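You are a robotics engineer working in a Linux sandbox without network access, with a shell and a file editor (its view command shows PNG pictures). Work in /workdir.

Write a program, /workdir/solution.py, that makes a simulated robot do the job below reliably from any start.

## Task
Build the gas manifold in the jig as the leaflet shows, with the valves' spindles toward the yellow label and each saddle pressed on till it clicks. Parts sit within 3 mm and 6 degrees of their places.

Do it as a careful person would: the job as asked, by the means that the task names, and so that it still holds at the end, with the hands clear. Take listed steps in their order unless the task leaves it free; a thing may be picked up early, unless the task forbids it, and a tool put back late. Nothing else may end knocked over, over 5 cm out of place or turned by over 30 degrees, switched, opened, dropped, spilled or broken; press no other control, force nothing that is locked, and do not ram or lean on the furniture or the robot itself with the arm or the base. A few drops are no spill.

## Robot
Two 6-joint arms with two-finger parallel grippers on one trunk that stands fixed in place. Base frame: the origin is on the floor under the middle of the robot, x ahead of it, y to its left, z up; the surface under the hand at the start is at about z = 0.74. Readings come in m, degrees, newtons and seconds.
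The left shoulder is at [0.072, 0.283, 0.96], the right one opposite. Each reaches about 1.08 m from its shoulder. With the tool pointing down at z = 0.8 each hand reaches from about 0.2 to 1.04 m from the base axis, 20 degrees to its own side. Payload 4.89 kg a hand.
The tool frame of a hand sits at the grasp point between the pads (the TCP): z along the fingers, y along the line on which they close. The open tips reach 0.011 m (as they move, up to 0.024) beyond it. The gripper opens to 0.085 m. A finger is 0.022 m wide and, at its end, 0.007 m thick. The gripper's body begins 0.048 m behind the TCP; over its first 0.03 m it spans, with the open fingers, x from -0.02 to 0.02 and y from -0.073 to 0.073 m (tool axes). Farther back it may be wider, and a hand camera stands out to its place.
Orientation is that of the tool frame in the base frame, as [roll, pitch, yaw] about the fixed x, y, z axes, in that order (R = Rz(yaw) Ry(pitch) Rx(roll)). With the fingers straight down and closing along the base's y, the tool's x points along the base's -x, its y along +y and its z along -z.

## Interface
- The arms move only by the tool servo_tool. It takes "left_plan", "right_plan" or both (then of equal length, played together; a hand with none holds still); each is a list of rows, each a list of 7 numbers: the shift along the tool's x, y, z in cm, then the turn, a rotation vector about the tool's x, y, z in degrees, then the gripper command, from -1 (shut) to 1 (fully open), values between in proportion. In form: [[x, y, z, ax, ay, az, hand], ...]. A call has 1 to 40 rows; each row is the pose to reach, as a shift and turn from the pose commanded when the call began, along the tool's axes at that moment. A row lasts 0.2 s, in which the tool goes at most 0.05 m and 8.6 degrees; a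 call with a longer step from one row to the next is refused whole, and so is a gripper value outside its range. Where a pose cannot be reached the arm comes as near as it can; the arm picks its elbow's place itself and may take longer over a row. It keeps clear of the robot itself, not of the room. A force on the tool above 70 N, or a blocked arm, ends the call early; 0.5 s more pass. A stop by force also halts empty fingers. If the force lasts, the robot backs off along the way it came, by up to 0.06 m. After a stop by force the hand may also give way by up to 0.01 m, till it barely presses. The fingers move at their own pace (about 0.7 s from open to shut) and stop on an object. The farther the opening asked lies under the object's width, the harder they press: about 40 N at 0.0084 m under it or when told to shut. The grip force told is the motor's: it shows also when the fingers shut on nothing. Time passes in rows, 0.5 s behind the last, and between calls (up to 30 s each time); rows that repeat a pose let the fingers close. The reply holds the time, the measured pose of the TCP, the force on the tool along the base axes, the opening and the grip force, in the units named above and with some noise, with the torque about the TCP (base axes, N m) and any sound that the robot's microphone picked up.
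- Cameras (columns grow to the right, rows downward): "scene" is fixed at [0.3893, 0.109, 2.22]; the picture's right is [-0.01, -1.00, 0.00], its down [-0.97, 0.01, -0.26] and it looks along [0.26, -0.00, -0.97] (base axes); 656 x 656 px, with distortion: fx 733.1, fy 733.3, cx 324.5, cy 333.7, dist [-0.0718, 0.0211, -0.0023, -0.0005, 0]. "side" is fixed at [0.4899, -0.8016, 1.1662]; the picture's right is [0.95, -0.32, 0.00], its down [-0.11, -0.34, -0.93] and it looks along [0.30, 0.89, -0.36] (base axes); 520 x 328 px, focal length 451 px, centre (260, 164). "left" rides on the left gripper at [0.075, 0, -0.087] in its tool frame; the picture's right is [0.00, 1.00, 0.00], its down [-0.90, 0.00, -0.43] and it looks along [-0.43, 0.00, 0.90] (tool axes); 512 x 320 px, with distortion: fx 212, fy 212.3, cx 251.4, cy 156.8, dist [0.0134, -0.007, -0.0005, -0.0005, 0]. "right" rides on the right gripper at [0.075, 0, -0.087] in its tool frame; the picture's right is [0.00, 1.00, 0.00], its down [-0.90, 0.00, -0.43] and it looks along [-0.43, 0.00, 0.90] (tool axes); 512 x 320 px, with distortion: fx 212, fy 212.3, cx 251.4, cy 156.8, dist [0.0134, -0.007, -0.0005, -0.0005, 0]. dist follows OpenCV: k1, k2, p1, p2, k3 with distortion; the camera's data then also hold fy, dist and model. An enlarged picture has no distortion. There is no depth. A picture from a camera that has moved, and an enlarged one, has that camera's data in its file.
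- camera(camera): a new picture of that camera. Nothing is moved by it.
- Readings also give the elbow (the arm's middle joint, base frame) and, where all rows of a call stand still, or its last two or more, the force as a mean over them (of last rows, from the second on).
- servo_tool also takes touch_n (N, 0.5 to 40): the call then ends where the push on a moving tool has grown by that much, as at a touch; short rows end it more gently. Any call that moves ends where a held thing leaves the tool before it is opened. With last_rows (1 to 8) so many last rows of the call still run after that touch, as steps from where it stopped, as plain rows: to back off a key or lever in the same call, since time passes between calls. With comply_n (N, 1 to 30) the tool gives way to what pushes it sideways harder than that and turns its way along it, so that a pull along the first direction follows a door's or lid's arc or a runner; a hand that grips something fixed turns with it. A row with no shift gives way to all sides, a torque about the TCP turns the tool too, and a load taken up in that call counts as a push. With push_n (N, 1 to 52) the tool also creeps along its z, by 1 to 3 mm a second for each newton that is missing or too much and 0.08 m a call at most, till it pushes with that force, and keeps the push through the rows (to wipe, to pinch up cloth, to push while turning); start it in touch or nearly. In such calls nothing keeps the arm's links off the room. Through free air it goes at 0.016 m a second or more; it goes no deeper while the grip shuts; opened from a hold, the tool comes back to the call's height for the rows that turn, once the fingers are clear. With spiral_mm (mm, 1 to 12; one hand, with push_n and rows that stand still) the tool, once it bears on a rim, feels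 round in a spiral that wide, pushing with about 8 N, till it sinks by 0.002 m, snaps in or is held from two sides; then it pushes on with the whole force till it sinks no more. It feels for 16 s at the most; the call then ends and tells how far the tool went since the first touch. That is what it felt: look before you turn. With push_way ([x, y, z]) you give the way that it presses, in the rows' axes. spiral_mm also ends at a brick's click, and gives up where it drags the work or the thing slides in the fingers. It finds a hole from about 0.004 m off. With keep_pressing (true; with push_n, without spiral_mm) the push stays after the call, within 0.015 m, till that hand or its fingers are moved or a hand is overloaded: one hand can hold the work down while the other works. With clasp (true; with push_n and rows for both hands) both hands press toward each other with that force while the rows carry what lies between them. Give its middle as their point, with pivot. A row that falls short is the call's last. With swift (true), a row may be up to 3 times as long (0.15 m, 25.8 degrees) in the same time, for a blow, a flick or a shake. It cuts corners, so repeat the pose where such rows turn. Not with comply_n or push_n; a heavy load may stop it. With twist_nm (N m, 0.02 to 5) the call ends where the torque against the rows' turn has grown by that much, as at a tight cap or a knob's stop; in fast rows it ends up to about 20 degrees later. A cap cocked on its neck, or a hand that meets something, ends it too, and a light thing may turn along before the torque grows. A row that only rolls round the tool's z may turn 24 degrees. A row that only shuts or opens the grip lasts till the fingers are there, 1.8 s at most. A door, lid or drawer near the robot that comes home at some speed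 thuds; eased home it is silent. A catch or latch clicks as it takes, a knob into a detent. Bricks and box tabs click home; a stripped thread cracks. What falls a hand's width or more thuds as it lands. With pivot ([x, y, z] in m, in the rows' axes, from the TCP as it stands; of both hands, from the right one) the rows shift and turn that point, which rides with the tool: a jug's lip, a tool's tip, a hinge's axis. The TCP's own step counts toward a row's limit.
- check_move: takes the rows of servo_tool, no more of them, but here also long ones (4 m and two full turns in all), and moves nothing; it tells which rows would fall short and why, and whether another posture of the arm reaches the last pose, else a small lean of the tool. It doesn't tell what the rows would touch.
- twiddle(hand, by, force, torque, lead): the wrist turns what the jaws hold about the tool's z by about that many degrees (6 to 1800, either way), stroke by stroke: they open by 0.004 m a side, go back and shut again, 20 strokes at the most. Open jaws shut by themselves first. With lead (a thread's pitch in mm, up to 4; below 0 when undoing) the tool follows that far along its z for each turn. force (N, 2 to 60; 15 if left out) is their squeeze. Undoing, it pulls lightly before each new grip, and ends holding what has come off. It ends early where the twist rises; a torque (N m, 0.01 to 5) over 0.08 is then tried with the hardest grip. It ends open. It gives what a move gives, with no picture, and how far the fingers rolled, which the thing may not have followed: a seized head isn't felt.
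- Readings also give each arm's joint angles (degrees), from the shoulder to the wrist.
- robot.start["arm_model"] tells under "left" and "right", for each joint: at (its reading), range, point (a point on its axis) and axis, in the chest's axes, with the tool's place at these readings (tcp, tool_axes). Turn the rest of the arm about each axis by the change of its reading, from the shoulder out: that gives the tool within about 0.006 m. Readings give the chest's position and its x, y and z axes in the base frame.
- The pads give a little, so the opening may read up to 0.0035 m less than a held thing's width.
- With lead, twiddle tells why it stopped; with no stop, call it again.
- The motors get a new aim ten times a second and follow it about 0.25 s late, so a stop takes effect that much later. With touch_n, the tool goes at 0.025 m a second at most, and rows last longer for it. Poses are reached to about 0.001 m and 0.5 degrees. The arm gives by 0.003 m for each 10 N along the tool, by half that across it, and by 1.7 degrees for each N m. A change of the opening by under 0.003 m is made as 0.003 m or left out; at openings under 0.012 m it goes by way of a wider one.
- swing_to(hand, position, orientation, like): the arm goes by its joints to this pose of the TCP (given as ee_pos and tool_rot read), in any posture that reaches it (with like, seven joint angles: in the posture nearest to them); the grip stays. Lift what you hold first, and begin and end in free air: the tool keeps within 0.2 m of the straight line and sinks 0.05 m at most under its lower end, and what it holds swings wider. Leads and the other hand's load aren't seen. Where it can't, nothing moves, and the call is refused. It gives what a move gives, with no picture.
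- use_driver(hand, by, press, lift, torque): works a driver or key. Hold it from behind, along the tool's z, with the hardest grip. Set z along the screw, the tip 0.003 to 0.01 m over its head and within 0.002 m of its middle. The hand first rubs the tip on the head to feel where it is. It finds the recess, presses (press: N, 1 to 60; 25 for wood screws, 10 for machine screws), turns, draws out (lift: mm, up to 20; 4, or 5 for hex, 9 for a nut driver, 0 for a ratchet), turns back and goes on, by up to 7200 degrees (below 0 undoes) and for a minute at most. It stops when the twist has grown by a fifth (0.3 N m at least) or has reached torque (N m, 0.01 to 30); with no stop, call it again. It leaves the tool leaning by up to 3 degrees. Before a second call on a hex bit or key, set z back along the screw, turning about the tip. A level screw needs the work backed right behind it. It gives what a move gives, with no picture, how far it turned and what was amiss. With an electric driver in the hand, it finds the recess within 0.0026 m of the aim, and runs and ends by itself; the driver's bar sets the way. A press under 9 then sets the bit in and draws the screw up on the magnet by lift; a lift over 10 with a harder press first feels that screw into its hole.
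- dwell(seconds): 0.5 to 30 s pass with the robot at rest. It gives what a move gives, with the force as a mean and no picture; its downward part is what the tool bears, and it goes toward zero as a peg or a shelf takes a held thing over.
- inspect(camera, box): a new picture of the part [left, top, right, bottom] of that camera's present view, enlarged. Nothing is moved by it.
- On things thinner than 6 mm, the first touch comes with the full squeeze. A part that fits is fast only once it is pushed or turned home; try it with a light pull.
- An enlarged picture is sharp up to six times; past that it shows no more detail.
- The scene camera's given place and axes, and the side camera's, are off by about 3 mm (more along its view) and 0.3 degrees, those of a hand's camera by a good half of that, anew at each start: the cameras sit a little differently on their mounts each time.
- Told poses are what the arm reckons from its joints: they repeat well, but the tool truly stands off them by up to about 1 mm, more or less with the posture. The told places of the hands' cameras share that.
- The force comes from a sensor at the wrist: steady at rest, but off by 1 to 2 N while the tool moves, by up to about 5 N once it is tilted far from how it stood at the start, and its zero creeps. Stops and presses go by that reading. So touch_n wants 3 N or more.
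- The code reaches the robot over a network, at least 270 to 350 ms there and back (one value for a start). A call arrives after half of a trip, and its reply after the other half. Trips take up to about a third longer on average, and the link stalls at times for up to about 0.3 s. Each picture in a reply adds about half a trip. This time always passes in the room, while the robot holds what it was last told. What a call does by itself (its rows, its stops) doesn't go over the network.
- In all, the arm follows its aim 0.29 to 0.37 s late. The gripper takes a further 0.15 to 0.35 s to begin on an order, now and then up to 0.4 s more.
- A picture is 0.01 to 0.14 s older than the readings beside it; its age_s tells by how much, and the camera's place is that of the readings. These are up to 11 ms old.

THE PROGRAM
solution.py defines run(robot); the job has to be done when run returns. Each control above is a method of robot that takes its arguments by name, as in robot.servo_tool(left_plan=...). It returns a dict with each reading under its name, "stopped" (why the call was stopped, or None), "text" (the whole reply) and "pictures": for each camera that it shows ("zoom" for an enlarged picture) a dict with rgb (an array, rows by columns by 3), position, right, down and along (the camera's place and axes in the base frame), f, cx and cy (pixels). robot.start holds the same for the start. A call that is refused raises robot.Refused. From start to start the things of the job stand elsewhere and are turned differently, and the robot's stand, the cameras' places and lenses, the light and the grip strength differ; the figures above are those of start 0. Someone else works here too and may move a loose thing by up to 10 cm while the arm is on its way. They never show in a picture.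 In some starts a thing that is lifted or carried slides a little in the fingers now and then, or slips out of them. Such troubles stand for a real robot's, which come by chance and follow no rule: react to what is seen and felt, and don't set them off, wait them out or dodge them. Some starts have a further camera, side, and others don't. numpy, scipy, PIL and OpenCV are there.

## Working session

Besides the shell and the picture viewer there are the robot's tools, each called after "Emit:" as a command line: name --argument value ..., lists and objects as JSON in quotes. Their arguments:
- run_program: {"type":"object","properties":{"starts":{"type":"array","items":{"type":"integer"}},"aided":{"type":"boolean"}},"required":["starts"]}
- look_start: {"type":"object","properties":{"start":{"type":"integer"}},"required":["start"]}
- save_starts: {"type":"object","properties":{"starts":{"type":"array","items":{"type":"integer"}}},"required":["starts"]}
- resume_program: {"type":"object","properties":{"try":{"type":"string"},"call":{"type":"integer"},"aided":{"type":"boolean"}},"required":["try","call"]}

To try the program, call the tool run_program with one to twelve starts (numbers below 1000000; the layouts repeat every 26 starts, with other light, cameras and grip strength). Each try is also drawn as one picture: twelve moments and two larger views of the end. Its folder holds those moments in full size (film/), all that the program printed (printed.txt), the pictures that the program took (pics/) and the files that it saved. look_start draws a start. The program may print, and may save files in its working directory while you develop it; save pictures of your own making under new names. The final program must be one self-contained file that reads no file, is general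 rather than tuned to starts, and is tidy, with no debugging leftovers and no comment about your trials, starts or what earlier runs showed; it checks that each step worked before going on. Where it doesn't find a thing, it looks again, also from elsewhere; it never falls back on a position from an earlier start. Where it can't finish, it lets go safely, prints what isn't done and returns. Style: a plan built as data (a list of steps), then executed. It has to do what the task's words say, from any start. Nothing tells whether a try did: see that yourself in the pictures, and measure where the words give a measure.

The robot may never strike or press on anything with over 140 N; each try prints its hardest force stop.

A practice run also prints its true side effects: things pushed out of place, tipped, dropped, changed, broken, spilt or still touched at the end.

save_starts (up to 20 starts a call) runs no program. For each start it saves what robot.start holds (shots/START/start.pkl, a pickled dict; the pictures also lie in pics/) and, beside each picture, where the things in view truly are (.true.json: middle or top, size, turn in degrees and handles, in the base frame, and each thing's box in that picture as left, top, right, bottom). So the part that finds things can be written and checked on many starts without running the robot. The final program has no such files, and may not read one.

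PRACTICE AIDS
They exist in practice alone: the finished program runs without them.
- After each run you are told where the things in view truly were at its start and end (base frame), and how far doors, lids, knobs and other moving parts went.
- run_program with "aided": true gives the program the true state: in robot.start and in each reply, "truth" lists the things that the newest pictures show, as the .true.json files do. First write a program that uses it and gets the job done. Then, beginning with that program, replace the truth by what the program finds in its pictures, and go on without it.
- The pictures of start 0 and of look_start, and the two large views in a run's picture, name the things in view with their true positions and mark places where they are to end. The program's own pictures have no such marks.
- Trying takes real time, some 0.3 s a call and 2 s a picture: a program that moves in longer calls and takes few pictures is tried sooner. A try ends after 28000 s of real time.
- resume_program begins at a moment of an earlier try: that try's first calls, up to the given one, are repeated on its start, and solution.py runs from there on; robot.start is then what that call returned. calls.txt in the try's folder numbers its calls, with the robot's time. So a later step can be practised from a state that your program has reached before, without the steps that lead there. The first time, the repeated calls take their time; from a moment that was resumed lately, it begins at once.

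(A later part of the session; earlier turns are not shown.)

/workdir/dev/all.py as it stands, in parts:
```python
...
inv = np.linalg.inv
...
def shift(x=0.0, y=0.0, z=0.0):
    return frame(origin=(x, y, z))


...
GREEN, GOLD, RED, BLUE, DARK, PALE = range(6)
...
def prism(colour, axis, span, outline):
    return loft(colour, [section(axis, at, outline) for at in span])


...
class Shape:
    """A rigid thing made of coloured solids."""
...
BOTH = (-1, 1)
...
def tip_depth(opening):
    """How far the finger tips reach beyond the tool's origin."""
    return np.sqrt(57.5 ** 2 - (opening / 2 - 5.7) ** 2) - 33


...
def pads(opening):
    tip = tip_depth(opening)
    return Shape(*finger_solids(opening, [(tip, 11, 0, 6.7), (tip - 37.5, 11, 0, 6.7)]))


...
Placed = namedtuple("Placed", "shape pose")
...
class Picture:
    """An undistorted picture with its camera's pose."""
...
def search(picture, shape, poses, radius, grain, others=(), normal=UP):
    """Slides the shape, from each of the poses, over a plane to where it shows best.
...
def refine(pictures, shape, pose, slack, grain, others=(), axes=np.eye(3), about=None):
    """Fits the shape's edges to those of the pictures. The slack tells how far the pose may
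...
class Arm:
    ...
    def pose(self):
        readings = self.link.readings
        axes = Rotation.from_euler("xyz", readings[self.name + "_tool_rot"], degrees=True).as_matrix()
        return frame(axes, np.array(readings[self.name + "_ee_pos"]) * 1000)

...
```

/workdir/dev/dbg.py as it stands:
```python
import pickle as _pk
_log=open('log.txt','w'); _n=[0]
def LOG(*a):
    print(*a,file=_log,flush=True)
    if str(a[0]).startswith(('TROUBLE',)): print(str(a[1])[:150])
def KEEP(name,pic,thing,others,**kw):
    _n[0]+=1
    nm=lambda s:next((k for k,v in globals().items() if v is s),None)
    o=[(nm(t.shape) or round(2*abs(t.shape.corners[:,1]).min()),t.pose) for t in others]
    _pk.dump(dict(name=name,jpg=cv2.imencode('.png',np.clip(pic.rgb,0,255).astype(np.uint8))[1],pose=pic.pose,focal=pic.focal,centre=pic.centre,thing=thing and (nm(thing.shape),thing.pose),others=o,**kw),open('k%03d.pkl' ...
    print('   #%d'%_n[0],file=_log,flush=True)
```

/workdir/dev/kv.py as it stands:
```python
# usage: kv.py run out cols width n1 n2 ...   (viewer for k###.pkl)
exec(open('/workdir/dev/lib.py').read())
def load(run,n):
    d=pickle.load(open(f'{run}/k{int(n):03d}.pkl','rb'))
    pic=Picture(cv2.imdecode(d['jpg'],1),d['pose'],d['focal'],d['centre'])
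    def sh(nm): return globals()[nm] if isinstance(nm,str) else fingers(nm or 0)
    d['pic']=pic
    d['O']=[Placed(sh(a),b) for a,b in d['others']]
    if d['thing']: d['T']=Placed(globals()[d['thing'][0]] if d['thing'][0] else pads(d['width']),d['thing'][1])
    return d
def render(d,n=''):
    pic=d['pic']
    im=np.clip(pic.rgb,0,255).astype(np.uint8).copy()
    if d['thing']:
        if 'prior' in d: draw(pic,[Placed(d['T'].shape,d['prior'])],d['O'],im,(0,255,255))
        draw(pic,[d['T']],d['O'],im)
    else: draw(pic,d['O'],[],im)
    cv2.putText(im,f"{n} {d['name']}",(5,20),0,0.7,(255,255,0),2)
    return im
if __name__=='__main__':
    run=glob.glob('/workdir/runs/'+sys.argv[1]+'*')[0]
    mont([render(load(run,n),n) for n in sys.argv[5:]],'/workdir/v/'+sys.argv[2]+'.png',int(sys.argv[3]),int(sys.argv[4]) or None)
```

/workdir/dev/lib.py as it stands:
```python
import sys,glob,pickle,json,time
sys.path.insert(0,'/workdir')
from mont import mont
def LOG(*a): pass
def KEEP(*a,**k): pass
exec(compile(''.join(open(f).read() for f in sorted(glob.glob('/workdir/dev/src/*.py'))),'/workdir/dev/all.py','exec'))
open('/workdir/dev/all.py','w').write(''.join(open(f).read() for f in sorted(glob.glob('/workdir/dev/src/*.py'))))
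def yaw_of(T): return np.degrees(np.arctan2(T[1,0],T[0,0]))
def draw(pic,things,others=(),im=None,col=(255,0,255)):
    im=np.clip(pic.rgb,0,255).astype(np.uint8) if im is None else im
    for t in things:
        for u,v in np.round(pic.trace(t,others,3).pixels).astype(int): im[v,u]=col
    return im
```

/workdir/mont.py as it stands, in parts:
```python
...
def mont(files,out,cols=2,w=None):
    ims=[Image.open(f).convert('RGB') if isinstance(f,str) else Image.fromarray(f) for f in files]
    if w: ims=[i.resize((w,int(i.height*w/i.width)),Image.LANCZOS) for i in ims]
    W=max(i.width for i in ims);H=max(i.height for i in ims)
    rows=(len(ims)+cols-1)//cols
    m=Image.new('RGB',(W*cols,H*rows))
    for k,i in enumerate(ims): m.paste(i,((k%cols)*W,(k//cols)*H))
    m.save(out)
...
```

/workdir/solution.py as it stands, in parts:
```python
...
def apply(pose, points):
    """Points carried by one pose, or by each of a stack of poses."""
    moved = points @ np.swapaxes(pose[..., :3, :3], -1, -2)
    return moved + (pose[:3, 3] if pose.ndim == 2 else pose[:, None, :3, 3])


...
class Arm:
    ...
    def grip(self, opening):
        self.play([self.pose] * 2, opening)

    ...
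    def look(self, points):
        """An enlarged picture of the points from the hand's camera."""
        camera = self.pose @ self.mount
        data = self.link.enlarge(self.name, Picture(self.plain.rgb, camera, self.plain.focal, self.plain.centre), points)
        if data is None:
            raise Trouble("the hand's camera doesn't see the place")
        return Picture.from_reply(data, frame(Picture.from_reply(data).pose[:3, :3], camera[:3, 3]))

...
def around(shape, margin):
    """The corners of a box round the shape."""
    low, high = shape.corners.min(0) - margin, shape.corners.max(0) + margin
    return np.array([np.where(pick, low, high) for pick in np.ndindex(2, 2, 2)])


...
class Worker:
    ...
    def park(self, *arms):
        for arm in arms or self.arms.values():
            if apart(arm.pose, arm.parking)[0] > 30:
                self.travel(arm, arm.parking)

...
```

View /workdir/v/a.png

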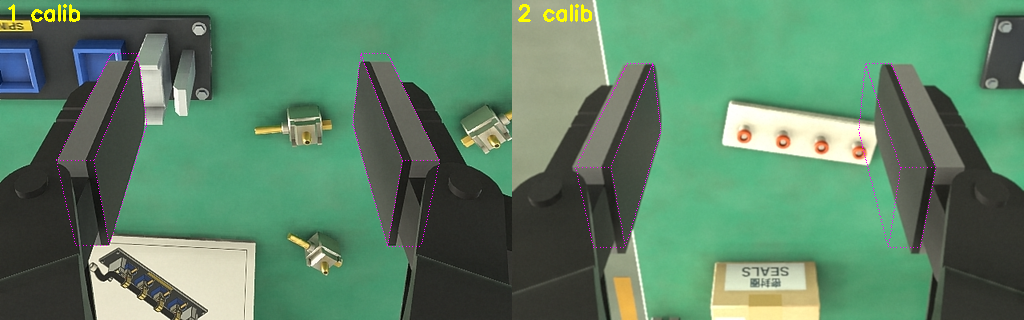

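```bash
cd /workdir; cat > dev/c1.py <<'EOF'
exec(open('/workdir/dev/kv.py').read().split("if __name__")[0])
run='/workdir/runs/010_start0'
ims=[]
for n,off in ((1,(0.2,0.5,4.0)),(2,(-1.0,0.9,6.2))):
    d=load(run,n); p=d['pic']; print(d['width'],p.focal,p.centre)
    k=2
    big=Picture(cv2.resize(p.rgb,None,fx=k,fy=k,interpolation=cv2.INTER_CUBIC),p.pose@shift(*off),p.focal*k,(p.centre+.5)*k-.5)
    ims.append(draw(big,[Placed(pads(d['width']),d['tool'])]))
mont(ims,'/workdir/v/a.png',1)
EOF
python3 dev/c1.py
```

```text
55.300000000000004 486.0 [252.    8.9]
55.300000000000004 488.2 [255.4   9.3]
```

View /workdir/v/a.png

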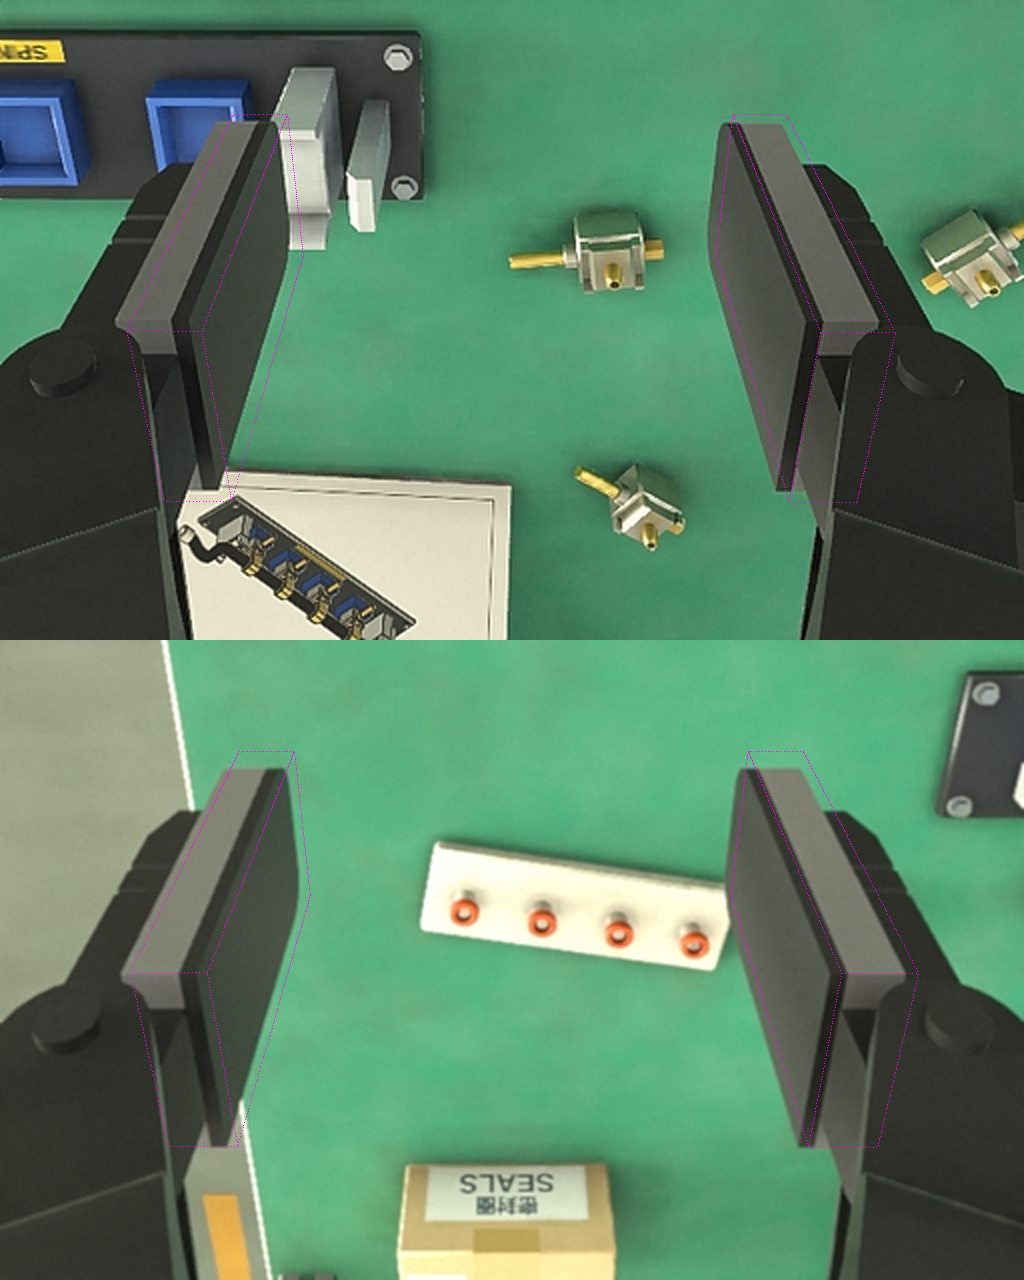

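```bash
cd /workdir && cat dev/src/*.py dev/dbg.py > solution.py && cat >> solution.py <<'EOF'
def run(robot):
    w=Worker(robot)
    def shot(arm,name,op):
        arm.grip(op)
        tool, shape = arm.pose, pads(arm.width)
        p = arm.look(apply(tool, around(shape, 8)))
        KEEP(name, p, Placed(shape, tool), [], tool=tool, width=arm.width, arm=arm.name)
    for arm in w.arms.values(): shot(arm,'start',55)
    w.park()
    for arm in w.arms.values():
        shot(arm,'park',55); shot(arm,'park',25); shot(arm,'park',8)
EOF
```

```text
(no output)
```

Emit:
run_program --starts '[0,1,2,3,4,5,6,7,8,9]'

```text
start 0: the program ran to its end; ended at 25 s after 18 calls; force stops 0; side effects: none; picture: runs/011_start0/film.png
truly, at the start (base frame, m): short manifold pipe middle [0.698, 0.062, 0.769], turned 78.0 degrees; clip-on valve middle [1.06, 0.408, 0.758], turned -36.0 degrees; valve seal middle [0.943, -0.229, 0.762], turned -100.0 degrees; clip-on valve middle [0.727, 0.382, 0.758], turned 63.0 degrees; valve seal middle [0.936, -0.271, 0.762], turned -100.0 degrees; clip-on valve middle [0.891, 0.565, 0.758], turned -138.0 degrees; valve seal middle [0.928, -0.312, 0.762], turned -100.0 degrees; clip-on valve middle [0.897, 0.378, 0.758], turned 7.0 degrees; valve seal middle [0.921, -0.353, 0.762], turned -100.0 degrees; spring saddle middle [0.682, -0.208, 0.748], turned 107.0 degrees; spring saddle middle [0.951, 0.029, 0.748], turned 62.0 degrees; spring saddle middle [0.92, -0.029, 0.748], turned 4.0 degrees; spring saddle middle [0.935, -0.126, 0.748], turned 115.0 degrees; seal board middle [0.932, -0.291, 0.751], turned -100.0 degrees
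truly, at the end (base frame, m): short manifold pipe middle [0.698, 0.062, 0.769], turned 78.0 degrees; clip-on valve middle [1.06, 0.408, 0.758], turned -36.0 degrees; valve seal middle [0.943, -0.229, 0.762], turned -100.0 degrees; clip-on valve middle [0.727, 0.382, 0.758], turned 63.0 degrees; valve seal middle [0.936, -0.271, 0.762], turned -100.0 degrees; clip-on valve middle [0.891, 0.565, 0.758], turned -138.0 degrees; valve seal middle [0.928, -0.312, 0.762], turned -100.0 degrees; clip-on valve middle [0.897, 0.378, 0.758], turned 7.0 degrees; valve seal middle [0.921, -0.353, 0.762], turned -100.0 degrees; spring saddle middle [0.682, -0.208, 0.748], turned 107.0 degrees; spring saddle middle [0.951, 0.029, 0.748], turned 62.0 degrees; spring saddle middle [0.92, -0.029, 0.748], turned 4.0 degrees; spring saddle middle [0.935, -0.126, 0.748], turned 115.0 degrees

start 1: the program ran to its end; ended at 25 s after 18 calls; force stops 0; side effects: none; picture: runs/011_start1/film.png
truly, at the start (base frame, m): short manifold pipe middle [0.722, -0.045, 0.769], turned -90.0 degrees; clip-on valve middle [1.039, 0.305, 0.758], turned 139.0 degrees; valve seal middle [0.922, -0.248, 0.762], turned -84.0 degrees; clip-on valve middle [0.943, 0.233, 0.758], turned -178.0 degrees; valve seal middle [0.927, -0.29, 0.762], turned -84.0 degrees; clip-on valve middle [0.757, 0.41, 0.758], turned -48.0 degrees; valve seal middle [0.931, -0.332, 0.762], turned -84.0 degrees; clip-on valve middle [0.922, 0.099, 0.758], turned -24.0 degrees; valve seal middle [0.935, -0.374, 0.762], turned -84.0 degrees; spring saddle middle [0.806, -0.309, 0.748], turned -170.0 degrees; spring saddle middle [1.029, -0.294, 0.748], turned -91.0 degrees; spring saddle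 middle [0.745, -0.445, 0.748], turned 80.0 degrees; spring saddle middle [0.776, -0.372, 0.748], turned -138.0 degrees
truly, at the end (base frame, m): short manifold pipe middle [0.722, -0.045, 0.769], turned -90.0 degrees; clip-on valve middle [1.039, 0.305, 0.758], turned 139.0 degrees; valve seal middle [0.922, -0.248, 0.762], turned -84.0 degrees; clip-on valve middle [0.943, 0.233, 0.758], turned -178.0 degrees; valve seal middle [0.927, -0.29, 0.762], turned -84.0 degrees; clip-on valve middle [0.757, 0.41, 0.758], turned -48.0 degrees; valve seal middle [0.931, -0.332, 0.762], turned -84.0 degrees; clip-on valve middle [0.922, 0.099, 0.758], turned -24.0 degrees; valve seal middle [0.935, -0.374, 0.762], turned -84.0 degrees; spring saddle middle [0.806, -0.309, 0.748], turned -170.0 degrees; spring saddle middle [1.029, -0.294, 0.748], turned -91.0 degrees; spring saddle middle [0.745, -0.445, 0.748], turned 80.0 degrees; spring saddle middle [0.776, -0.372, 0.748], turned -138.0 degrees

start 2: the program ran to its end; ended at 26 s after 18 calls; force stops 0; side effects: none; picture: runs/011_start2/film.png
truly, at the start (base frame, m): short manifold pipe middle [0.689, 0.205, 0.769], turned 97.0 degrees; clip-on valve middle [0.72, 0.542, 0.758], turned -35.0 degrees; valve seal middle [0.932, -0.228, 0.762], turned -72.0 degrees; clip-on valve middle [0.958, 0.327, 0.758], turned -35.0 degrees; valve seal middle [0.946, -0.267, 0.762], turned -72.0 degrees; clip-on valve middle [0.808, 0.448, 0.758], turned 70.0 degrees; valve seal middle [0.959, -0.307, 0.762], turned -72.0 degrees; clip-on valve middle [0.95, 0.22, 0.758], turned 143.0 degrees; valve seal middle [0.972, -0.347, 0.762], turned -72.0 degrees; spring saddle middle [0.822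, -0.269, 0.748], turned 119.0 degrees; spring saddle middle [0.747, -0.095, 0.748], turned -47.0 degrees; spring saddle middle [0.736, -0.152, 0.748], turned 101.0 degrees; spring saddle middle [1.0, -0.042, 0.748], turned 17.0 degrees
truly, at the end (base frame, m): short manifold pipe middle [0.689, 0.205, 0.769], turned 97.0 degrees; clip-on valve middle [0.72, 0.542, 0.758], turned -35.0 degrees; valve seal middle [0.932, -0.228, 0.762], turned -72.0 degrees; clip-on valve middle [0.958, 0.327, 0.758], turned -35.0 degrees; valve seal middle [0.946, -0.267, 0.762], turned -72.0 degrees; clip-on valve middle [0.808, 0.448, 0.758], turned 70.0 degrees; valve seal middle [0.959, -0.307, 0.762], turned -72.0 degrees; clip-on valve middle [0.95, 0.22, 0.758], turned 143.0 degrees; valve seal middle [0.972, -0.347, 0.762], turned -72.0 degrees; spring saddle middle [0.822, -0.269, 0.748], turned 119.0 degrees; spring saddle middle [0.747, -0.095, 0.748], turned -47.0 degrees; spring saddle middle [0.736, -0.152, 0.748], turned 101.0 degrees; spring saddle middle [1.0, -0.042, 0.748], turned 17.0 degrees

start 3: the program ran to its end; ended at 26 s after 18 calls; force stops 0; side effects: none; picture: runs/011_start3/film.png
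truly, at the start (base frame, m): short manifold pipe middle [0.728, 0.078, 0.769], turned -88.0 degrees; clip-on valve middle [0.73, 0.453, 0.758], turned -77.0 degrees; valve seal middle [0.953, -0.035, 0.762], turned -120.0 degrees; clip-on valve middle [0.921, 0.337, 0.758], turned 138.0 degrees; valve seal middle [0.932, -0.071, 0.762], turned -120.0 degrees; clip-on valve middle [1.004, 0.388, 0.758], turned -177.0 degrees; valve seal middle [0.911, -0.108, 0.762], turned -120.0 degrees; clip-on valve middle [0.913, 0.435, 0.758], turned -123.0 degrees; valve seal middle [0.89, -0.144, 0.762], turned -120.0 degrees; spring saddle middle [0.797, -0.148, 0.748], turned 13.0 degrees; spring saddle middle [0.667, -0.035, 0.748], turned -93.0 degrees; spring saddle middle [0.655, 0.19, 0.748], turned -142.0 degrees; spring saddle middle [0.875, -0.239, 0.748], turned -112.0 degrees
truly, at the end (base frame, m): short manifold pipe middle [0.728, 0.078, 0.769], turned -88.0 degrees; clip-on valve middle [0.73, 0.453, 0.758], turned -77.0 degrees; valve seal middle [0.953, -0.035, 0.762], turned -120.0 degrees; clip-on valve middle [0.921, 0.337, 0.758], turned 138.0 degrees; valve seal middle [0.932, -0.071, 0.762], turned -120.0 degrees; clip-on valve middle [1.004, 0.388, 0.758], turned -177.0 degrees; valve seal middle [0.911, -0.108, 0.762], turned -120.0 degrees; clip-on valve middle [0.913, 0.435, 0.758], turned -123.0 degrees; valve seal middle [0.89, -0.144, 0.762], turned -120.0 degrees; spring saddle middle [0.797, -0.148, 0.748], turned 13.0 degrees; spring saddle middle [0.667, -0.035, 0.748], turned -93.0 degrees; spring saddle middle [0.655, 0.19, 0.748], turned -142.0 degrees; spring saddle middle [0.875, -0.239, 0.748], turned -112.0 degrees

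start 4: the program ran to its end; ended at 25 s after 18 calls; force stops 0; side effects: none; picture: runs/011_start4/film.png
truly, at the start (base frame, m): short manifold pipe middle [0.72, 0.021, 0.769], turned 109.0 degrees; clip-on valve middle [0.843, 0.375, 0.758], turned 176.0 degrees; valve seal middle [0.93, -0.197, 0.762], turned -70.0 degrees; clip-on valve middle [0.933, 0.44, 0.758], turned -169.0 degrees; valve seal middle [0.944, -0.237, 0.762], turned -70.0 degrees; clip-on valve middle [0.787, 0.368, 0.758], turned 173.0 degrees; valve seal middle [0.959, -0.276, 0.762], turned -70.0 degrees; clip-on valve middle [0.959, 0.253, 0.758], turned 24.0 degrees; valve seal middle [0.973, -0.315, 0.762], turned -70.0 degrees; spring saddle middle [0.763, -0.395, 0.748], turned 25.0 degrees; spring saddle middle [0.816, -0.237, 0.748], turned 119.0 degrees; spring saddle middle [0.948, 0.073, 0.748], turned 22.0 degrees; spring saddle middle [1.081, -0.383, 0.748], turned 102.0 degrees
truly, at the end (base frame, m): short manifold pipe middle [0.72, 0.021, 0.769], turned 109.0 degrees; clip-on valve middle [0.843, 0.375, 0.758], turned 176.0 degrees; valve seal middle [0.93, -0.197, 0.762], turned -70.0 degrees; clip-on valve middle [0.933, 0.44, 0.758], turned -169.0 degrees; valve seal middle [0.944, -0.237, 0.762], turned -70.0 degrees; clip-on valve middle [0.787, 0.368, 0.758], turned 173.0 degrees; valve seal middle [0.959, -0.276, 0.762], turned -70.0 degrees; clip-on valve middle [0.959, 0.253, 0.758], turned 24.0 degrees; valve seal middle [0.973, -0.315, 0.762], turned -70.0 degrees; spring saddle middle [0.763, -0.395, 0.748], turned 25.0 degrees; spring saddle middle [0.816, -0.237, 0.748], turned 119.0 degrees; spring saddle middle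 [0.948, 0.073, 0.748], turned 22.0 degrees; spring saddle middle [1.081, -0.383, 0.748], turned 102.0 degrees

start 5: the program ran to its end; ended at 25 s after 18 calls; force stops 0; side effects: none; picture: runs/011_start5/film.png
truly, at the start (base frame, m): short manifold pipe middle [0.694, -0.14, 0.769], turned 93.0 degrees; clip-on valve middle [0.699, 0.196, 0.758], turned -128.0 degrees; valve seal middle [0.918, -0.156, 0.762], turned -86.0 degrees; clip-on valve middle [0.841, 0.324, 0.758], turned -100.0 degrees; valve seal middle [0.921, -0.198, 0.762], turned -86.0 degrees; clip-on valve middle [0.867, 0.416, 0.758], turned 45.0 degrees; valve seal middle [0.924, -0.24, 0.762], turned -86.0 degrees; clip-on valve middle [1.041, 0.293, 0.758], turned 147.0 degrees; valve seal middle [0.926, -0.281, 0.762], turned -86.0 degrees; spring saddle middle [0.894, -0.348, 0.748], turned -41.0 degrees; spring saddle middle [1.053, -0.392, 0.748], turned -155.0 degrees; spring saddle middle [0.768, -0.112, 0.748], turned -26.0 degrees; spring saddle middle [0.825, -0.275, 0.748], turned -68.0 degrees; seal board middle [0.922, -0.219, 0.751], turned -86.0 degrees
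truly, at the end (base frame, m): short manifold pipe middle [0.694, -0.14, 0.769], turned 93.0 degrees; clip-on valve middle [0.699, 0.196, 0.758], turned -128.0 degrees; valve seal middle [0.918, -0.156, 0.762], turned -86.0 degrees; clip-on valve middle [0.841, 0.324, 0.758], turned -100.0 degrees; valve seal middle [0.921, -0.198, 0.762], turned -86.0 degrees; clip-on valve middle [0.867, 0.416, 0.758], turned 45.0 degrees; valve seal middle [0.924, -0.24, 0.762], turned -86.0 degrees; clip-on valve middle [1.041, 0.293, 0.758], turned 147.0 degrees; valve seal middle [0.926, -0.281, 0.762], turned -86.0 degrees; spring saddle middle [0.894, -0.348, 0.748], turned -41.0 degrees; spring saddle middle [1.053, -0.392, 0.748], turned -155.0 degrees; spring saddle middle [0.768, -0.112, 0.748], turned -26.0 degrees; spring saddle middle [0.825, -0.275, 0.748], turned -68.0 degrees

start 6: the program ran to its end; ended at 27 s after 18 calls; force stops 0; side effects: none; picture: runs/011_start6/film.png
truly, at the start (base frame, m): short manifold pipe middle [0.699, 0.194, 0.769], turned 93.0 degrees; clip-on valve middle [0.872, 0.266, 0.758], turned 175.0 degrees; valve seal middle [0.865, -0.289, 0.762], turned -51.0 degrees; clip-on valve middle [0.936, 0.104, 0.758], turned 33.0 degrees; valve seal middle [0.891, -0.322, 0.762], turned -51.0 degrees; clip-on valve middle [0.94, 0.41, 0.758], turned 171.0 degrees; valve seal middle [0.918, -0.355, 0.762], turned -51.0 degrees; clip-on valve middle [0.703, 0.472, 0.758], turned 142.0 degrees; valve seal middle [0.944, -0.387, 0.762], turned -51.0 degrees; spring saddle middle [0.947, -0.071, 0.748], turned 139.0 degrees; spring saddle middle [1.091, -0.285, 0.748], turned -141.0 degrees; spring saddle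 middle [0.678, -0.165, 0.748], turned 154.0 degrees; spring saddle middle [0.662, -0.222, 0.748], turned -161.0 degrees
truly, at the end (base frame, m): short manifold pipe middle [0.699, 0.194, 0.769], turned 93.0 degrees; clip-on valve middle [0.872, 0.266, 0.758], turned 175.0 degrees; valve seal middle [0.865, -0.289, 0.762], turned -51.0 degrees; clip-on valve middle [0.936, 0.104, 0.758], turned 33.0 degrees; valve seal middle [0.891, -0.322, 0.762], turned -51.0 degrees; clip-on valve middle [0.94, 0.41, 0.758], turned 171.0 degrees; valve seal middle [0.918, -0.355, 0.762], turned -51.0 degrees; clip-on valve middle [0.703, 0.472, 0.758], turned 142.0 degrees; valve seal middle [0.944, -0.387, 0.762], turned -51.0 degrees; spring saddle middle [0.947, -0.071, 0.748], turned 139.0 degrees; spring saddle middle [1.091, -0.285, 0.748], turned -141.0 degrees; spring saddle middle [0.678, -0.165, 0.748], turned 154.0 degrees; spring saddle middle [0.662, -0.222, 0.748], turned -161.0 degrees

start 7: the program ran to its end; ended at 25 s after 18 calls; force stops 0; side effects: none; picture: runs/011_start7/film.png
truly, at the start (base frame, m): short manifold pipe middle [0.734, 0.01, 0.769], turned -92.0 degrees; clip-on valve middle [1.036, 0.279, 0.758], turned -19.0 degrees; valve seal middle [0.839, -0.291, 0.762], turned -75.0 degrees; clip-on valve middle [0.97, 0.411, 0.758], turned 14.0 degrees; valve seal middle [0.85, -0.332, 0.762], turned -75.0 degrees; clip-on valve middle [0.922, 0.269, 0.758], turned -112.0 degrees; valve seal middle [0.861, -0.372, 0.762], turned -75.0 degrees; clip-on valve middle [0.91, 0.153, 0.758], turned -64.0 degrees; valve seal middle [0.872, -0.413, 0.762], turned -75.0 degrees; spring saddle middle [0.666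, -0.237, 0.748], turned -113.0 degrees; spring saddle middle [0.663, -0.062, 0.748], turned -106.0 degrees; spring saddle middle [0.771, -0.42, 0.748], turned -139.0 degrees; spring saddle middle [0.999, -0.343, 0.748], turned -75.0 degrees; seal board middle [0.855, -0.352, 0.751], turned -75.0 degrees
truly, at the end (base frame, m): short manifold pipe middle [0.734, 0.01, 0.769], turned -92.0 degrees; clip-on valve middle [1.036, 0.279, 0.758], turned -19.0 degrees; valve seal middle [0.839, -0.291, 0.762], turned -75.0 degrees; clip-on valve middle [0.97, 0.411, 0.758], turned 14.0 degrees; valve seal middle [0.85, -0.332, 0.762], turned -75.0 degrees; clip-on valve middle [0.922, 0.269, 0.758], turned -112.0 degrees; valve seal middle [0.861, -0.372, 0.762], turned -75.0 degrees; clip-on valve middle [0.91, 0.153, 0.758], turned -64.0 degrees; valve seal middle [0.872, -0.413, 0.762], turned -75.0 degrees; spring saddle middle [0.666, -0.237, 0.748], turned -113.0 degrees; spring saddle middle [0.663, -0.062, 0.748], turned -106.0 degrees; spring saddle middle [0.771, -0.42, 0.748], turned -139.0 degrees; spring saddle middle [0.999, -0.343, 0.748], turned -75.0 degrees

start 8: the program ran to its end; ended at 26 s after 18 calls; force stops 0; side effects: none; picture: runs/011_start8/film.png
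truly, at the start (base frame, m): short manifold pipe middle [0.709, 0.128, 0.769], turned 80.0 degrees; clip-on valve middle [0.731, 0.512, 0.758], turned 58.0 degrees; valve seal middle [0.78, -0.249, 0.762], turned -54.0 degrees; clip-on valve middle [0.943, 0.311, 0.758], turned 127.0 degrees; valve seal middle [0.805, -0.283, 0.762], turned -54.0 degrees; clip-on valve middle [0.985, 0.418, 0.758], turned 78.0 degrees; valve seal middle [0.829, -0.318, 0.762], turned -54.0 degrees; clip-on valve middle [1.003, 0.531, 0.758], turned -109.0 degrees; valve seal middle [0.854, -0.352, 0.762], turned -54.0 degrees; spring saddle middle [1.052, -0.223, 0.748], turned 125.0 degrees; spring saddle middle [0.674, -0.224, 0.748], turned -121.0 degrees; spring saddle middle [1.064, -0.169, 0.748], turned -16.0 degrees; spring saddle middle [0.795, -0.177, 0.748], turned -50.0 degrees; seal board middle [0.817, -0.301, 0.751], turned -54.0 degrees
truly, at the end (base frame, m): short manifold pipe middle [0.709, 0.128, 0.769], turned 80.0 degrees; clip-on valve middle [0.731, 0.512, 0.758], turned 58.0 degrees; valve seal middle [0.78, -0.249, 0.762], turned -54.0 degrees; clip-on valve middle [0.943, 0.311, 0.758], turned 127.0 degrees; valve seal middle [0.805, -0.283, 0.762], turned -54.0 degrees; clip-on valve middle [0.985, 0.418, 0.758], turned 78.0 degrees; valve seal middle [0.829, -0.318, 0.762], turned -54.0 degrees; clip-on valve middle [1.003, 0.531, 0.758], turned -109.0 degrees; valve seal middle [0.854, -0.352, 0.762], turned -54.0 degrees; spring saddle middle [1.052, -0.223, 0.748], turned 125.0 degrees; spring saddle middle [0.674, -0.224, 0.748], turned -121.0 degrees; spring saddle middle [1.064, -0.169, 0.748], turned -16.0 degrees; spring saddle middle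 [0.795, -0.177, 0.748], turned -50.0 degrees

start 9: the program ran to its end; ended at 25 s after 18 calls; force stops 0; side effects: none; picture: runs/011_start9/film.png
truly, at the start (base frame, m): short manifold pipe middle [0.711, -0.002, 0.769], turned -98.0 degrees; clip-on valve middle [0.764, 0.343, 0.758], turned 156.0 degrees; valve seal middle [0.856, -0.259, 0.762], turned -98.0 degrees; clip-on valve middle [0.817, 0.489, 0.758], turned 124.0 degrees; valve seal middle [0.851, -0.301, 0.762], turned -98.0 degrees; clip-on valve middle [0.677, 0.289, 0.758], turned 97.0 degrees; valve seal middle [0.845, -0.342, 0.762], turned -98.0 degrees; clip-on valve middle [0.888, 0.291, 0.758], turned -20.0 degrees; valve seal middle [0.84, -0.384, 0.762], turned -98.0 degrees; spring saddle middle [0.653, -0.326, 0.748], turned -22.0 degrees; spring saddle middle [0.911, -0.2, 0.748], turned 106.0 degrees; spring saddle middle [0.919, -0.253, 0.748], turned 169.0 degrees; spring saddle middle [0.894, -0.109, 0.748], turned -169.0 degrees; seal board middle [0.848, -0.322, 0.751], turned -98.0 degrees
truly, at the end (base frame, m): short manifold pipe middle [0.711, -0.002, 0.769], turned -98.0 degrees; clip-on valve middle [0.764, 0.343, 0.758], turned 156.0 degrees; valve seal middle [0.856, -0.259, 0.762], turned -98.0 degrees; clip-on valve middle [0.817, 0.489, 0.758], turned 124.0 degrees; valve seal middle [0.851, -0.301, 0.762], turned -98.0 degrees; clip-on valve middle [0.677, 0.289, 0.758], turned 97.0 degrees; valve seal middle [0.845, -0.342, 0.762], turned -98.0 degrees; clip-on valve middle [0.888, 0.291, 0.758], turned -20.0 degrees; valve seal middle [0.84, -0.384, 0.762], turned -98.0 degrees; spring saddle middle [0.653, -0.326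, 0.748], turned -22.0 degrees; spring saddle middle [0.911, -0.2, 0.748], turned 106.0 degrees; spring saddle middle [0.919, -0.253, 0.748], turned 169.0 degrees; spring saddle middle [0.894, -0.109, 0.748], turned -169.0 degrees
```

```bash
cd /workdir && cat > dev/c2.py <<'EOF'
exec(open('/workdir/dev/kv.py').read().split("if __name__")[0])
ims=[]
for s in (0,3,5,8):
  for n in (2,6,7,8):
    d=load(f'/workdir/runs/011_start{s}',n)
    ims.append(render(d,s))
mont(ims,'/workdir/v/a.png',4,400)
EOF
python3 dev/c2.py
```

```text
(no output)
```

View /workdir/v/a.png

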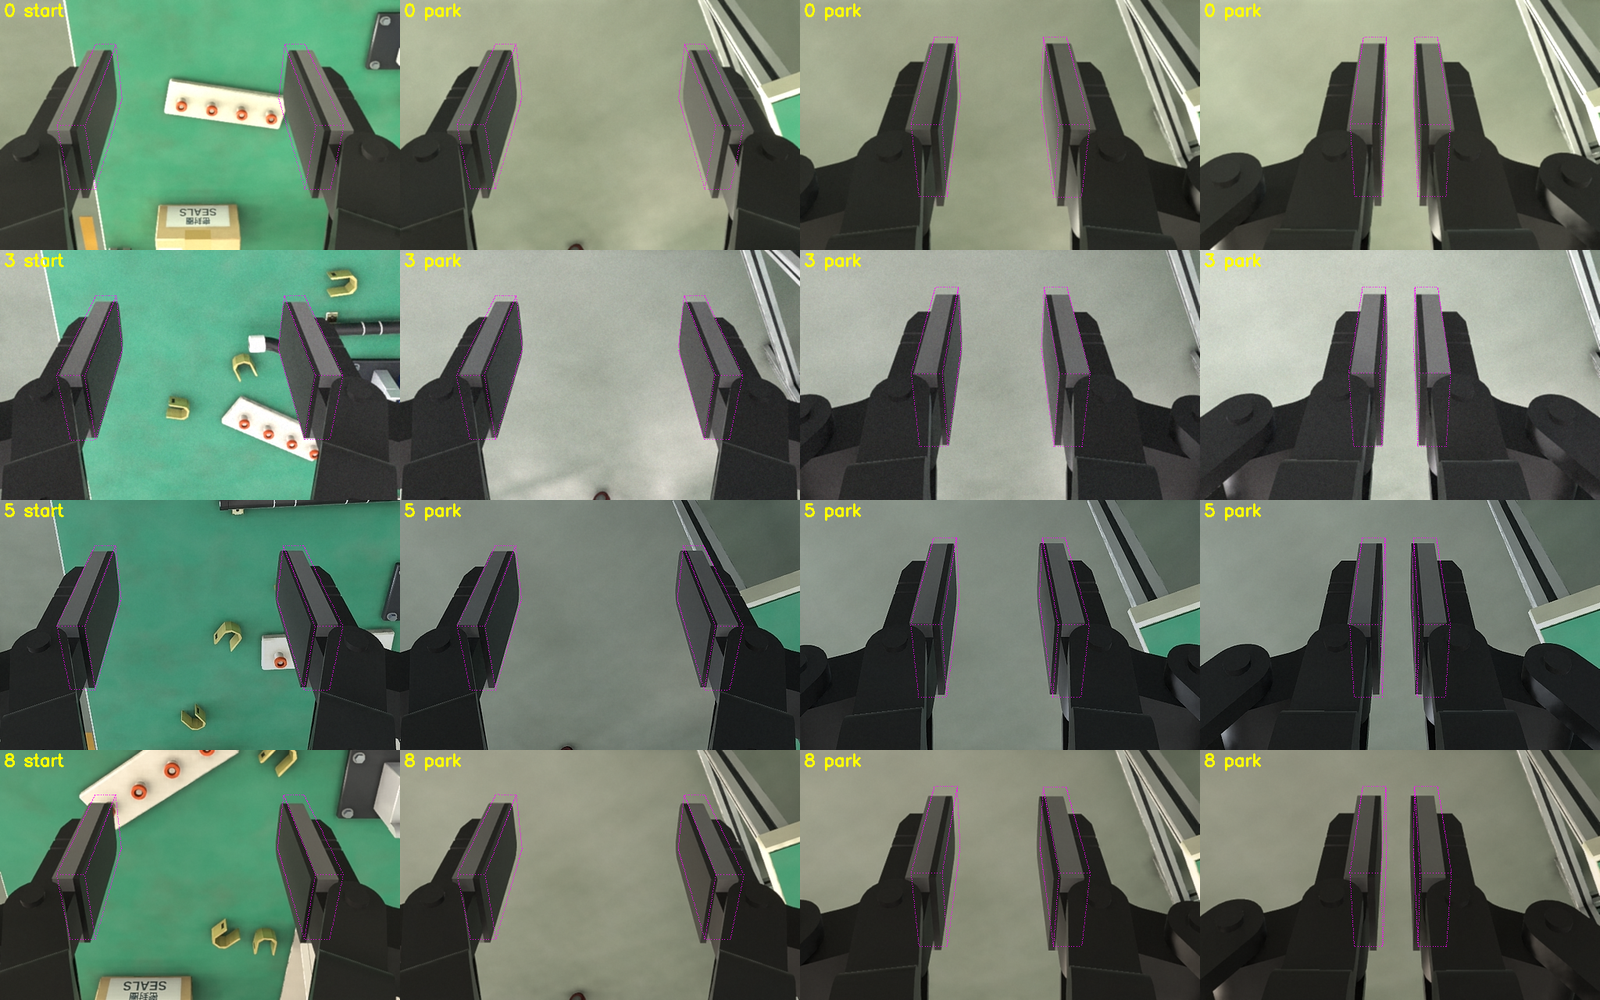

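```bash
cd /workdir && cat > dev/c2.py <<'EOF'
exec(open('/workdir/dev/kv.py').read().split("if __name__")[0])
ims=[]
for s,n in ((3,6),(0,6),(5,3)):
    d=load(f'/workdir/runs/011_start{s}',n); p=d['pic']
    k=4
    rgb=255*(np.clip(p.rgb,0,255)/255)**0.6
    big=Picture(cv2.resize(rgb,None,fx=k,fy=k,interpolation=cv2.INTER_CUBIC),p.pose,p.focal*k,(p.centre+.5)*k-.5)
    im=draw(big,[d['T']])
    ims.append(im[180:1100,200:720])
mont(ims,'/workdir/v/a.png',3)
EOF
python3 dev/c2.py
```

```text
(no output)
```

View /workdir/v/a.png

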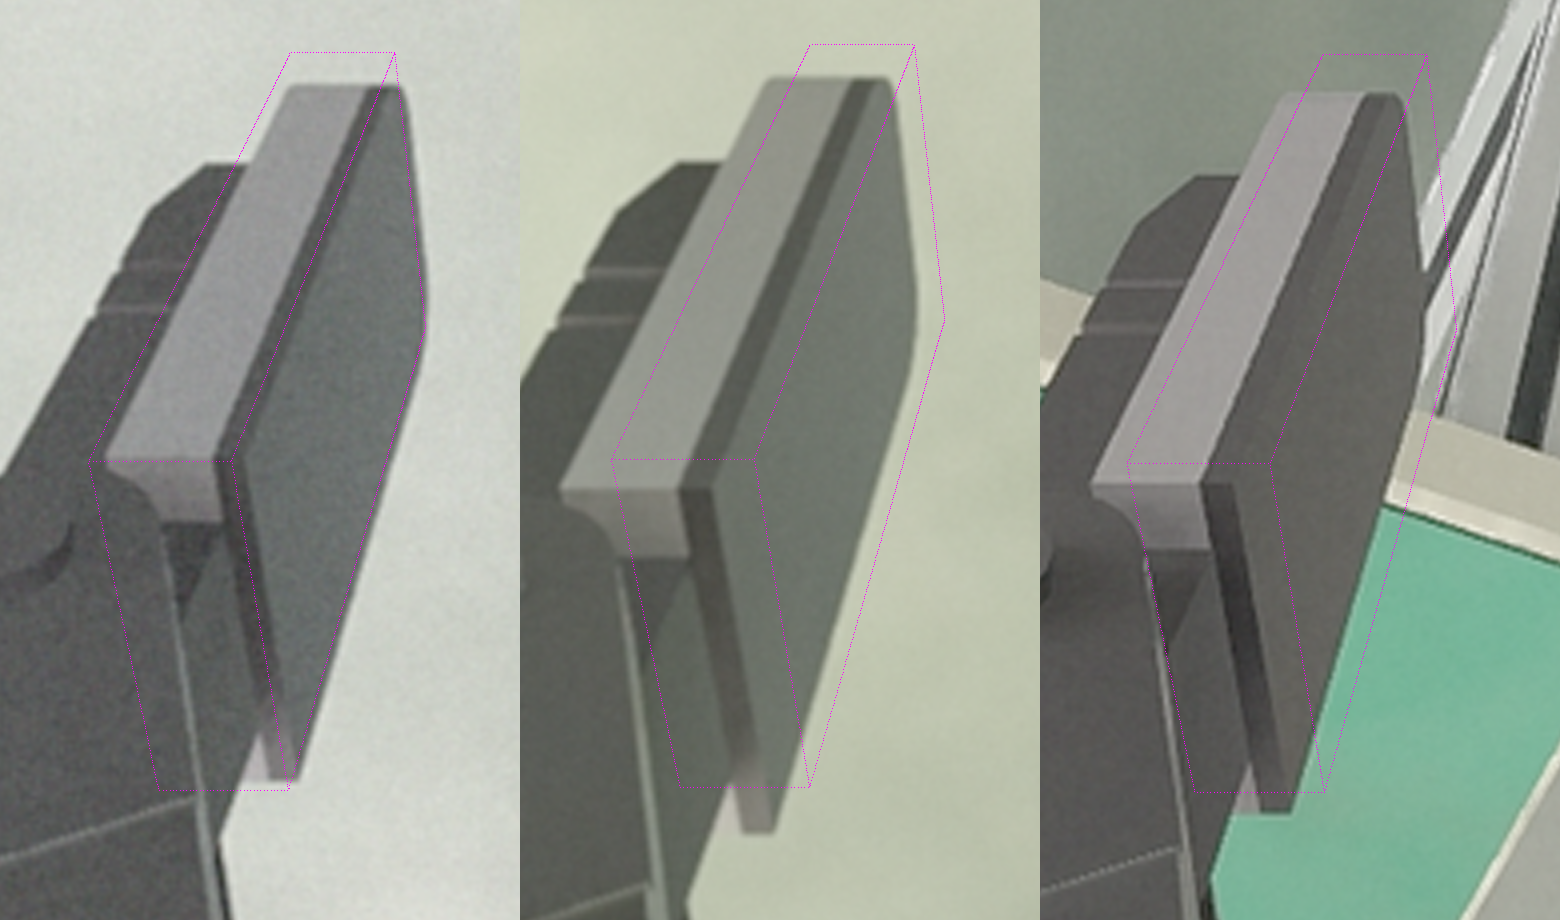

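```bash
cd /workdir && cat > dev/c3.py <<'EOF'
exec(open('/workdir/dev/kv.py').read().split("if __name__")[0])
def pads2(opening,r=4,t=1.4,w=6.7,L=37.5,h=11,dz=0,dy=0):
    tip=tip_depth(opening)+dz; half=opening/2+dy
    arc=[(h-r+r*np.cos(a),tip-r+r*np.sin(a)) for a in np.radians([0,22.5,45,67.5,90])]
    face=[(h,tip-L),*arc,*[(-x,z) for x,z in arc[::-1]],(-h,tip-L)]
    back=[(h,tip-L),*arc[:4],(h-3.6,tip-L)]
    return Shape(*(prism(DARK,1,(s*(half+a),s*(half+b)),o) for s in BOTH for a,b,o in ((0,t,face),(t,w,back))))
D=[]
for s in range(10):
    for arm,ns in (('left',(3,4,5,1)),('right',(6,7,8,2))):
        ds=[load(f'/workdir/runs/011_start{s}',n) for n in ns]
        for d in ds:
            p=d['pic']; d['p']=Picture(p.rgb,inv(d['tool'])@p.pose,p.focal,p.centre)
        D.append((s,arm,ds))
def fit(d,**P):
    p=d['p']; sh=pads2(d['width'],**P); ax=p.pose[:3,:3]
    m=search(p,sh,[shift(*ax[:,2]*k) for k in range(-9,10,2)],5,0.4,normal=ax[:,2])
    pose=refine([p],sh,m[0].pose,(3,3,5,.01,.01,.01),0.4,axes=ax)
    return -ax.T@pose[:3,3],search(p,sh,[pose],0,0.4)[0].score,pose,sh
if __name__=='__main__':
    R=[]
    for s,arm,ds in D:
        r=[fit(d) for d in ds]
        print(s,arm[0],*[f"{o.round(1)} {sc:.2f}" for o,sc,_,_ in r]); R.append([o for o,*_ in r])
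    R=np.array(R); print(R.mean(0).round(2),R.std(0).round(2),(R-R[:,:1]).std(0).round(2),sep='\n')
EOF
python3 dev/c3.py
```

```text
0 l [1.6 1.6 4.1] 0.53 [1.5 1.8 4.6] 0.46 [1.5 1.4 3.4] 0.54 [1.5 1.4 4.1] 0.48
0 r [0.  0.6 6.4] 0.48 [0.  0.5 7. ] 0.47 [0.  0.5 9. ] 0.49 [0.  0.7 6.3] 0.42
1 l [ 2.1 -0.3  0.3] 0.48 [ 2.1 -0.3  0.5] 0.44 [ 2.2 -0.7 -1.3] 0.58 [ 2.2 -0.1  0.2] 0.36
1 r [1.7 0.3 1.7] 0.44 [1.7 0.2 1.8] 0.46 [1.7 0.2 1.6] 0.57 [1.9 0.3 1.7] 0.40
2 l [-0.1 -1.2  0.9] 0.54 [-0.1 -1.1  1.4] 0.50 [-0.1 -1.4  0.1] 0.55 [-0.2 -1.1  0.9] 0.41
2 r [ 1.2 -1.3 -0.8] 0.48 [ 1.2 -1.5 -0.3] 0.49 [ 1.2 -1.5  0.8] 0.59 [ 1.  -1.5 -0.8] 0.35
3 l [ 1.  -1.1 -3.3] 0.53 [ 0.9 -1.  -2.6] 0.36 [ 1.  -1.2 -3.5] 0.55 [ 1.  -1.3 -3.3] 0.37
3 r [-0.2 -0.4 -1.1] 0.50 [-0.3 -0.4 -0.5] 0.43 [-0.2 -0.6  0.4] 0.48 [-0.2 -0.3 -1.1] 0.43
4 l [ 1.1 -0.1  1.2] 0.51 [ 1.1 -0.1  1.5] 0.46 [1.1 0.1 1.8] 0.53 [ 1.2 -0.1  1.2] 0.36
4 r [ 0.5  0.4 -1.2] 0.46 [ 0.5  0.4 -1.2] 0.37 [0.5 0.2 1.3] 0.50 [ 0.5  0.5 -1.3] 0.37
5 l [ 1.3 -0.4  1.8] 0.52 [ 1.3 -0.3  2.6] 0.47 [ 1.3 -0.6  1.5] 0.58 [ 1.4 -0.5  1.8] 0.45
5 r [ 0.7 -0.  -1. ] 0.66 [ 0.7 -0.  -0.4] 0.57 [0.7 0.  2.2] 0.62 [ 0.6 -0.  -1. ] 0.53
6 l [0.6 1.3 0.5] 0.51 [0.6 1.1 1.1] 0.57 [ 0.6  1.  -0.3] 0.58 [0.7 1.2 0.5] 0.49
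6 r [ 0.7 -0.  -1.7] 0.53 [ 0.7 -0.  -1.4] 0.48 [ 0.7 -0.2 -0.3] 0.56 [ 0.9  0.  -1.7] 0.46
7 l [-1.3  2.6 -0. ] 0.53 [-1.3  2.7  0.6] 0.59 [-1.3  2.4 -0.9] 0.62 [-1.5  2.7 -0. ] 0.36
7 r [ 1.9 -2.2 -0.7] 0.53 [ 1.8 -2.2 -0.3] 0.49 [ 1.8 -2.2  1.4] 0.58 [ 1.9 -2.2 -0.7] 0.41
8 l [-0.   0.   2.3] 0.53 [0.  0.1 3. ] 0.49 [ 0.  -0.3  1.2] 0.57 [0.1 0.1 2.3] 0.44
8 r [ 1.3 -0.9  0.7] 0.61 [ 1.3 -0.9  1.3] 0.57 [ 1.3 -1.   3.1] 0.64 [ 1.2 -0.9  0.6] 0.50
9 l [ 0.9 -0.1 -1.8] 0.50 [ 0.8 -0.  -1.1] 0.52 [ 0.8 -0.3 -2.4] 0.59 [ 0.8 -0.  -1.9] 0.40
9 r [ 1.6 -0.2  3.5] 0.54 [ 1.6 -0.2  4.1] 0.50 [ 1.6 -0.2  3.7] 0.58 [ 1.7 -0.2  3.5] 0.48
[[ 0.83 -0.07  0.59]
 [ 0.81 -0.06  1.09]
 [ 0.81 -0.22  1.13]
 [ 0.83 -0.07  0.56]]
[[0.82 1.05 2.24]
 [0.82 1.05 2.26]
 [0.82 1.04 2.54]
 [0.85 1.06 2.23]]
[[0.   0.   0.  ]
 [0.02 0.09 0.21]
 [0.03 0.13 1.42]
 [0.11 0.09 0.04]]
```

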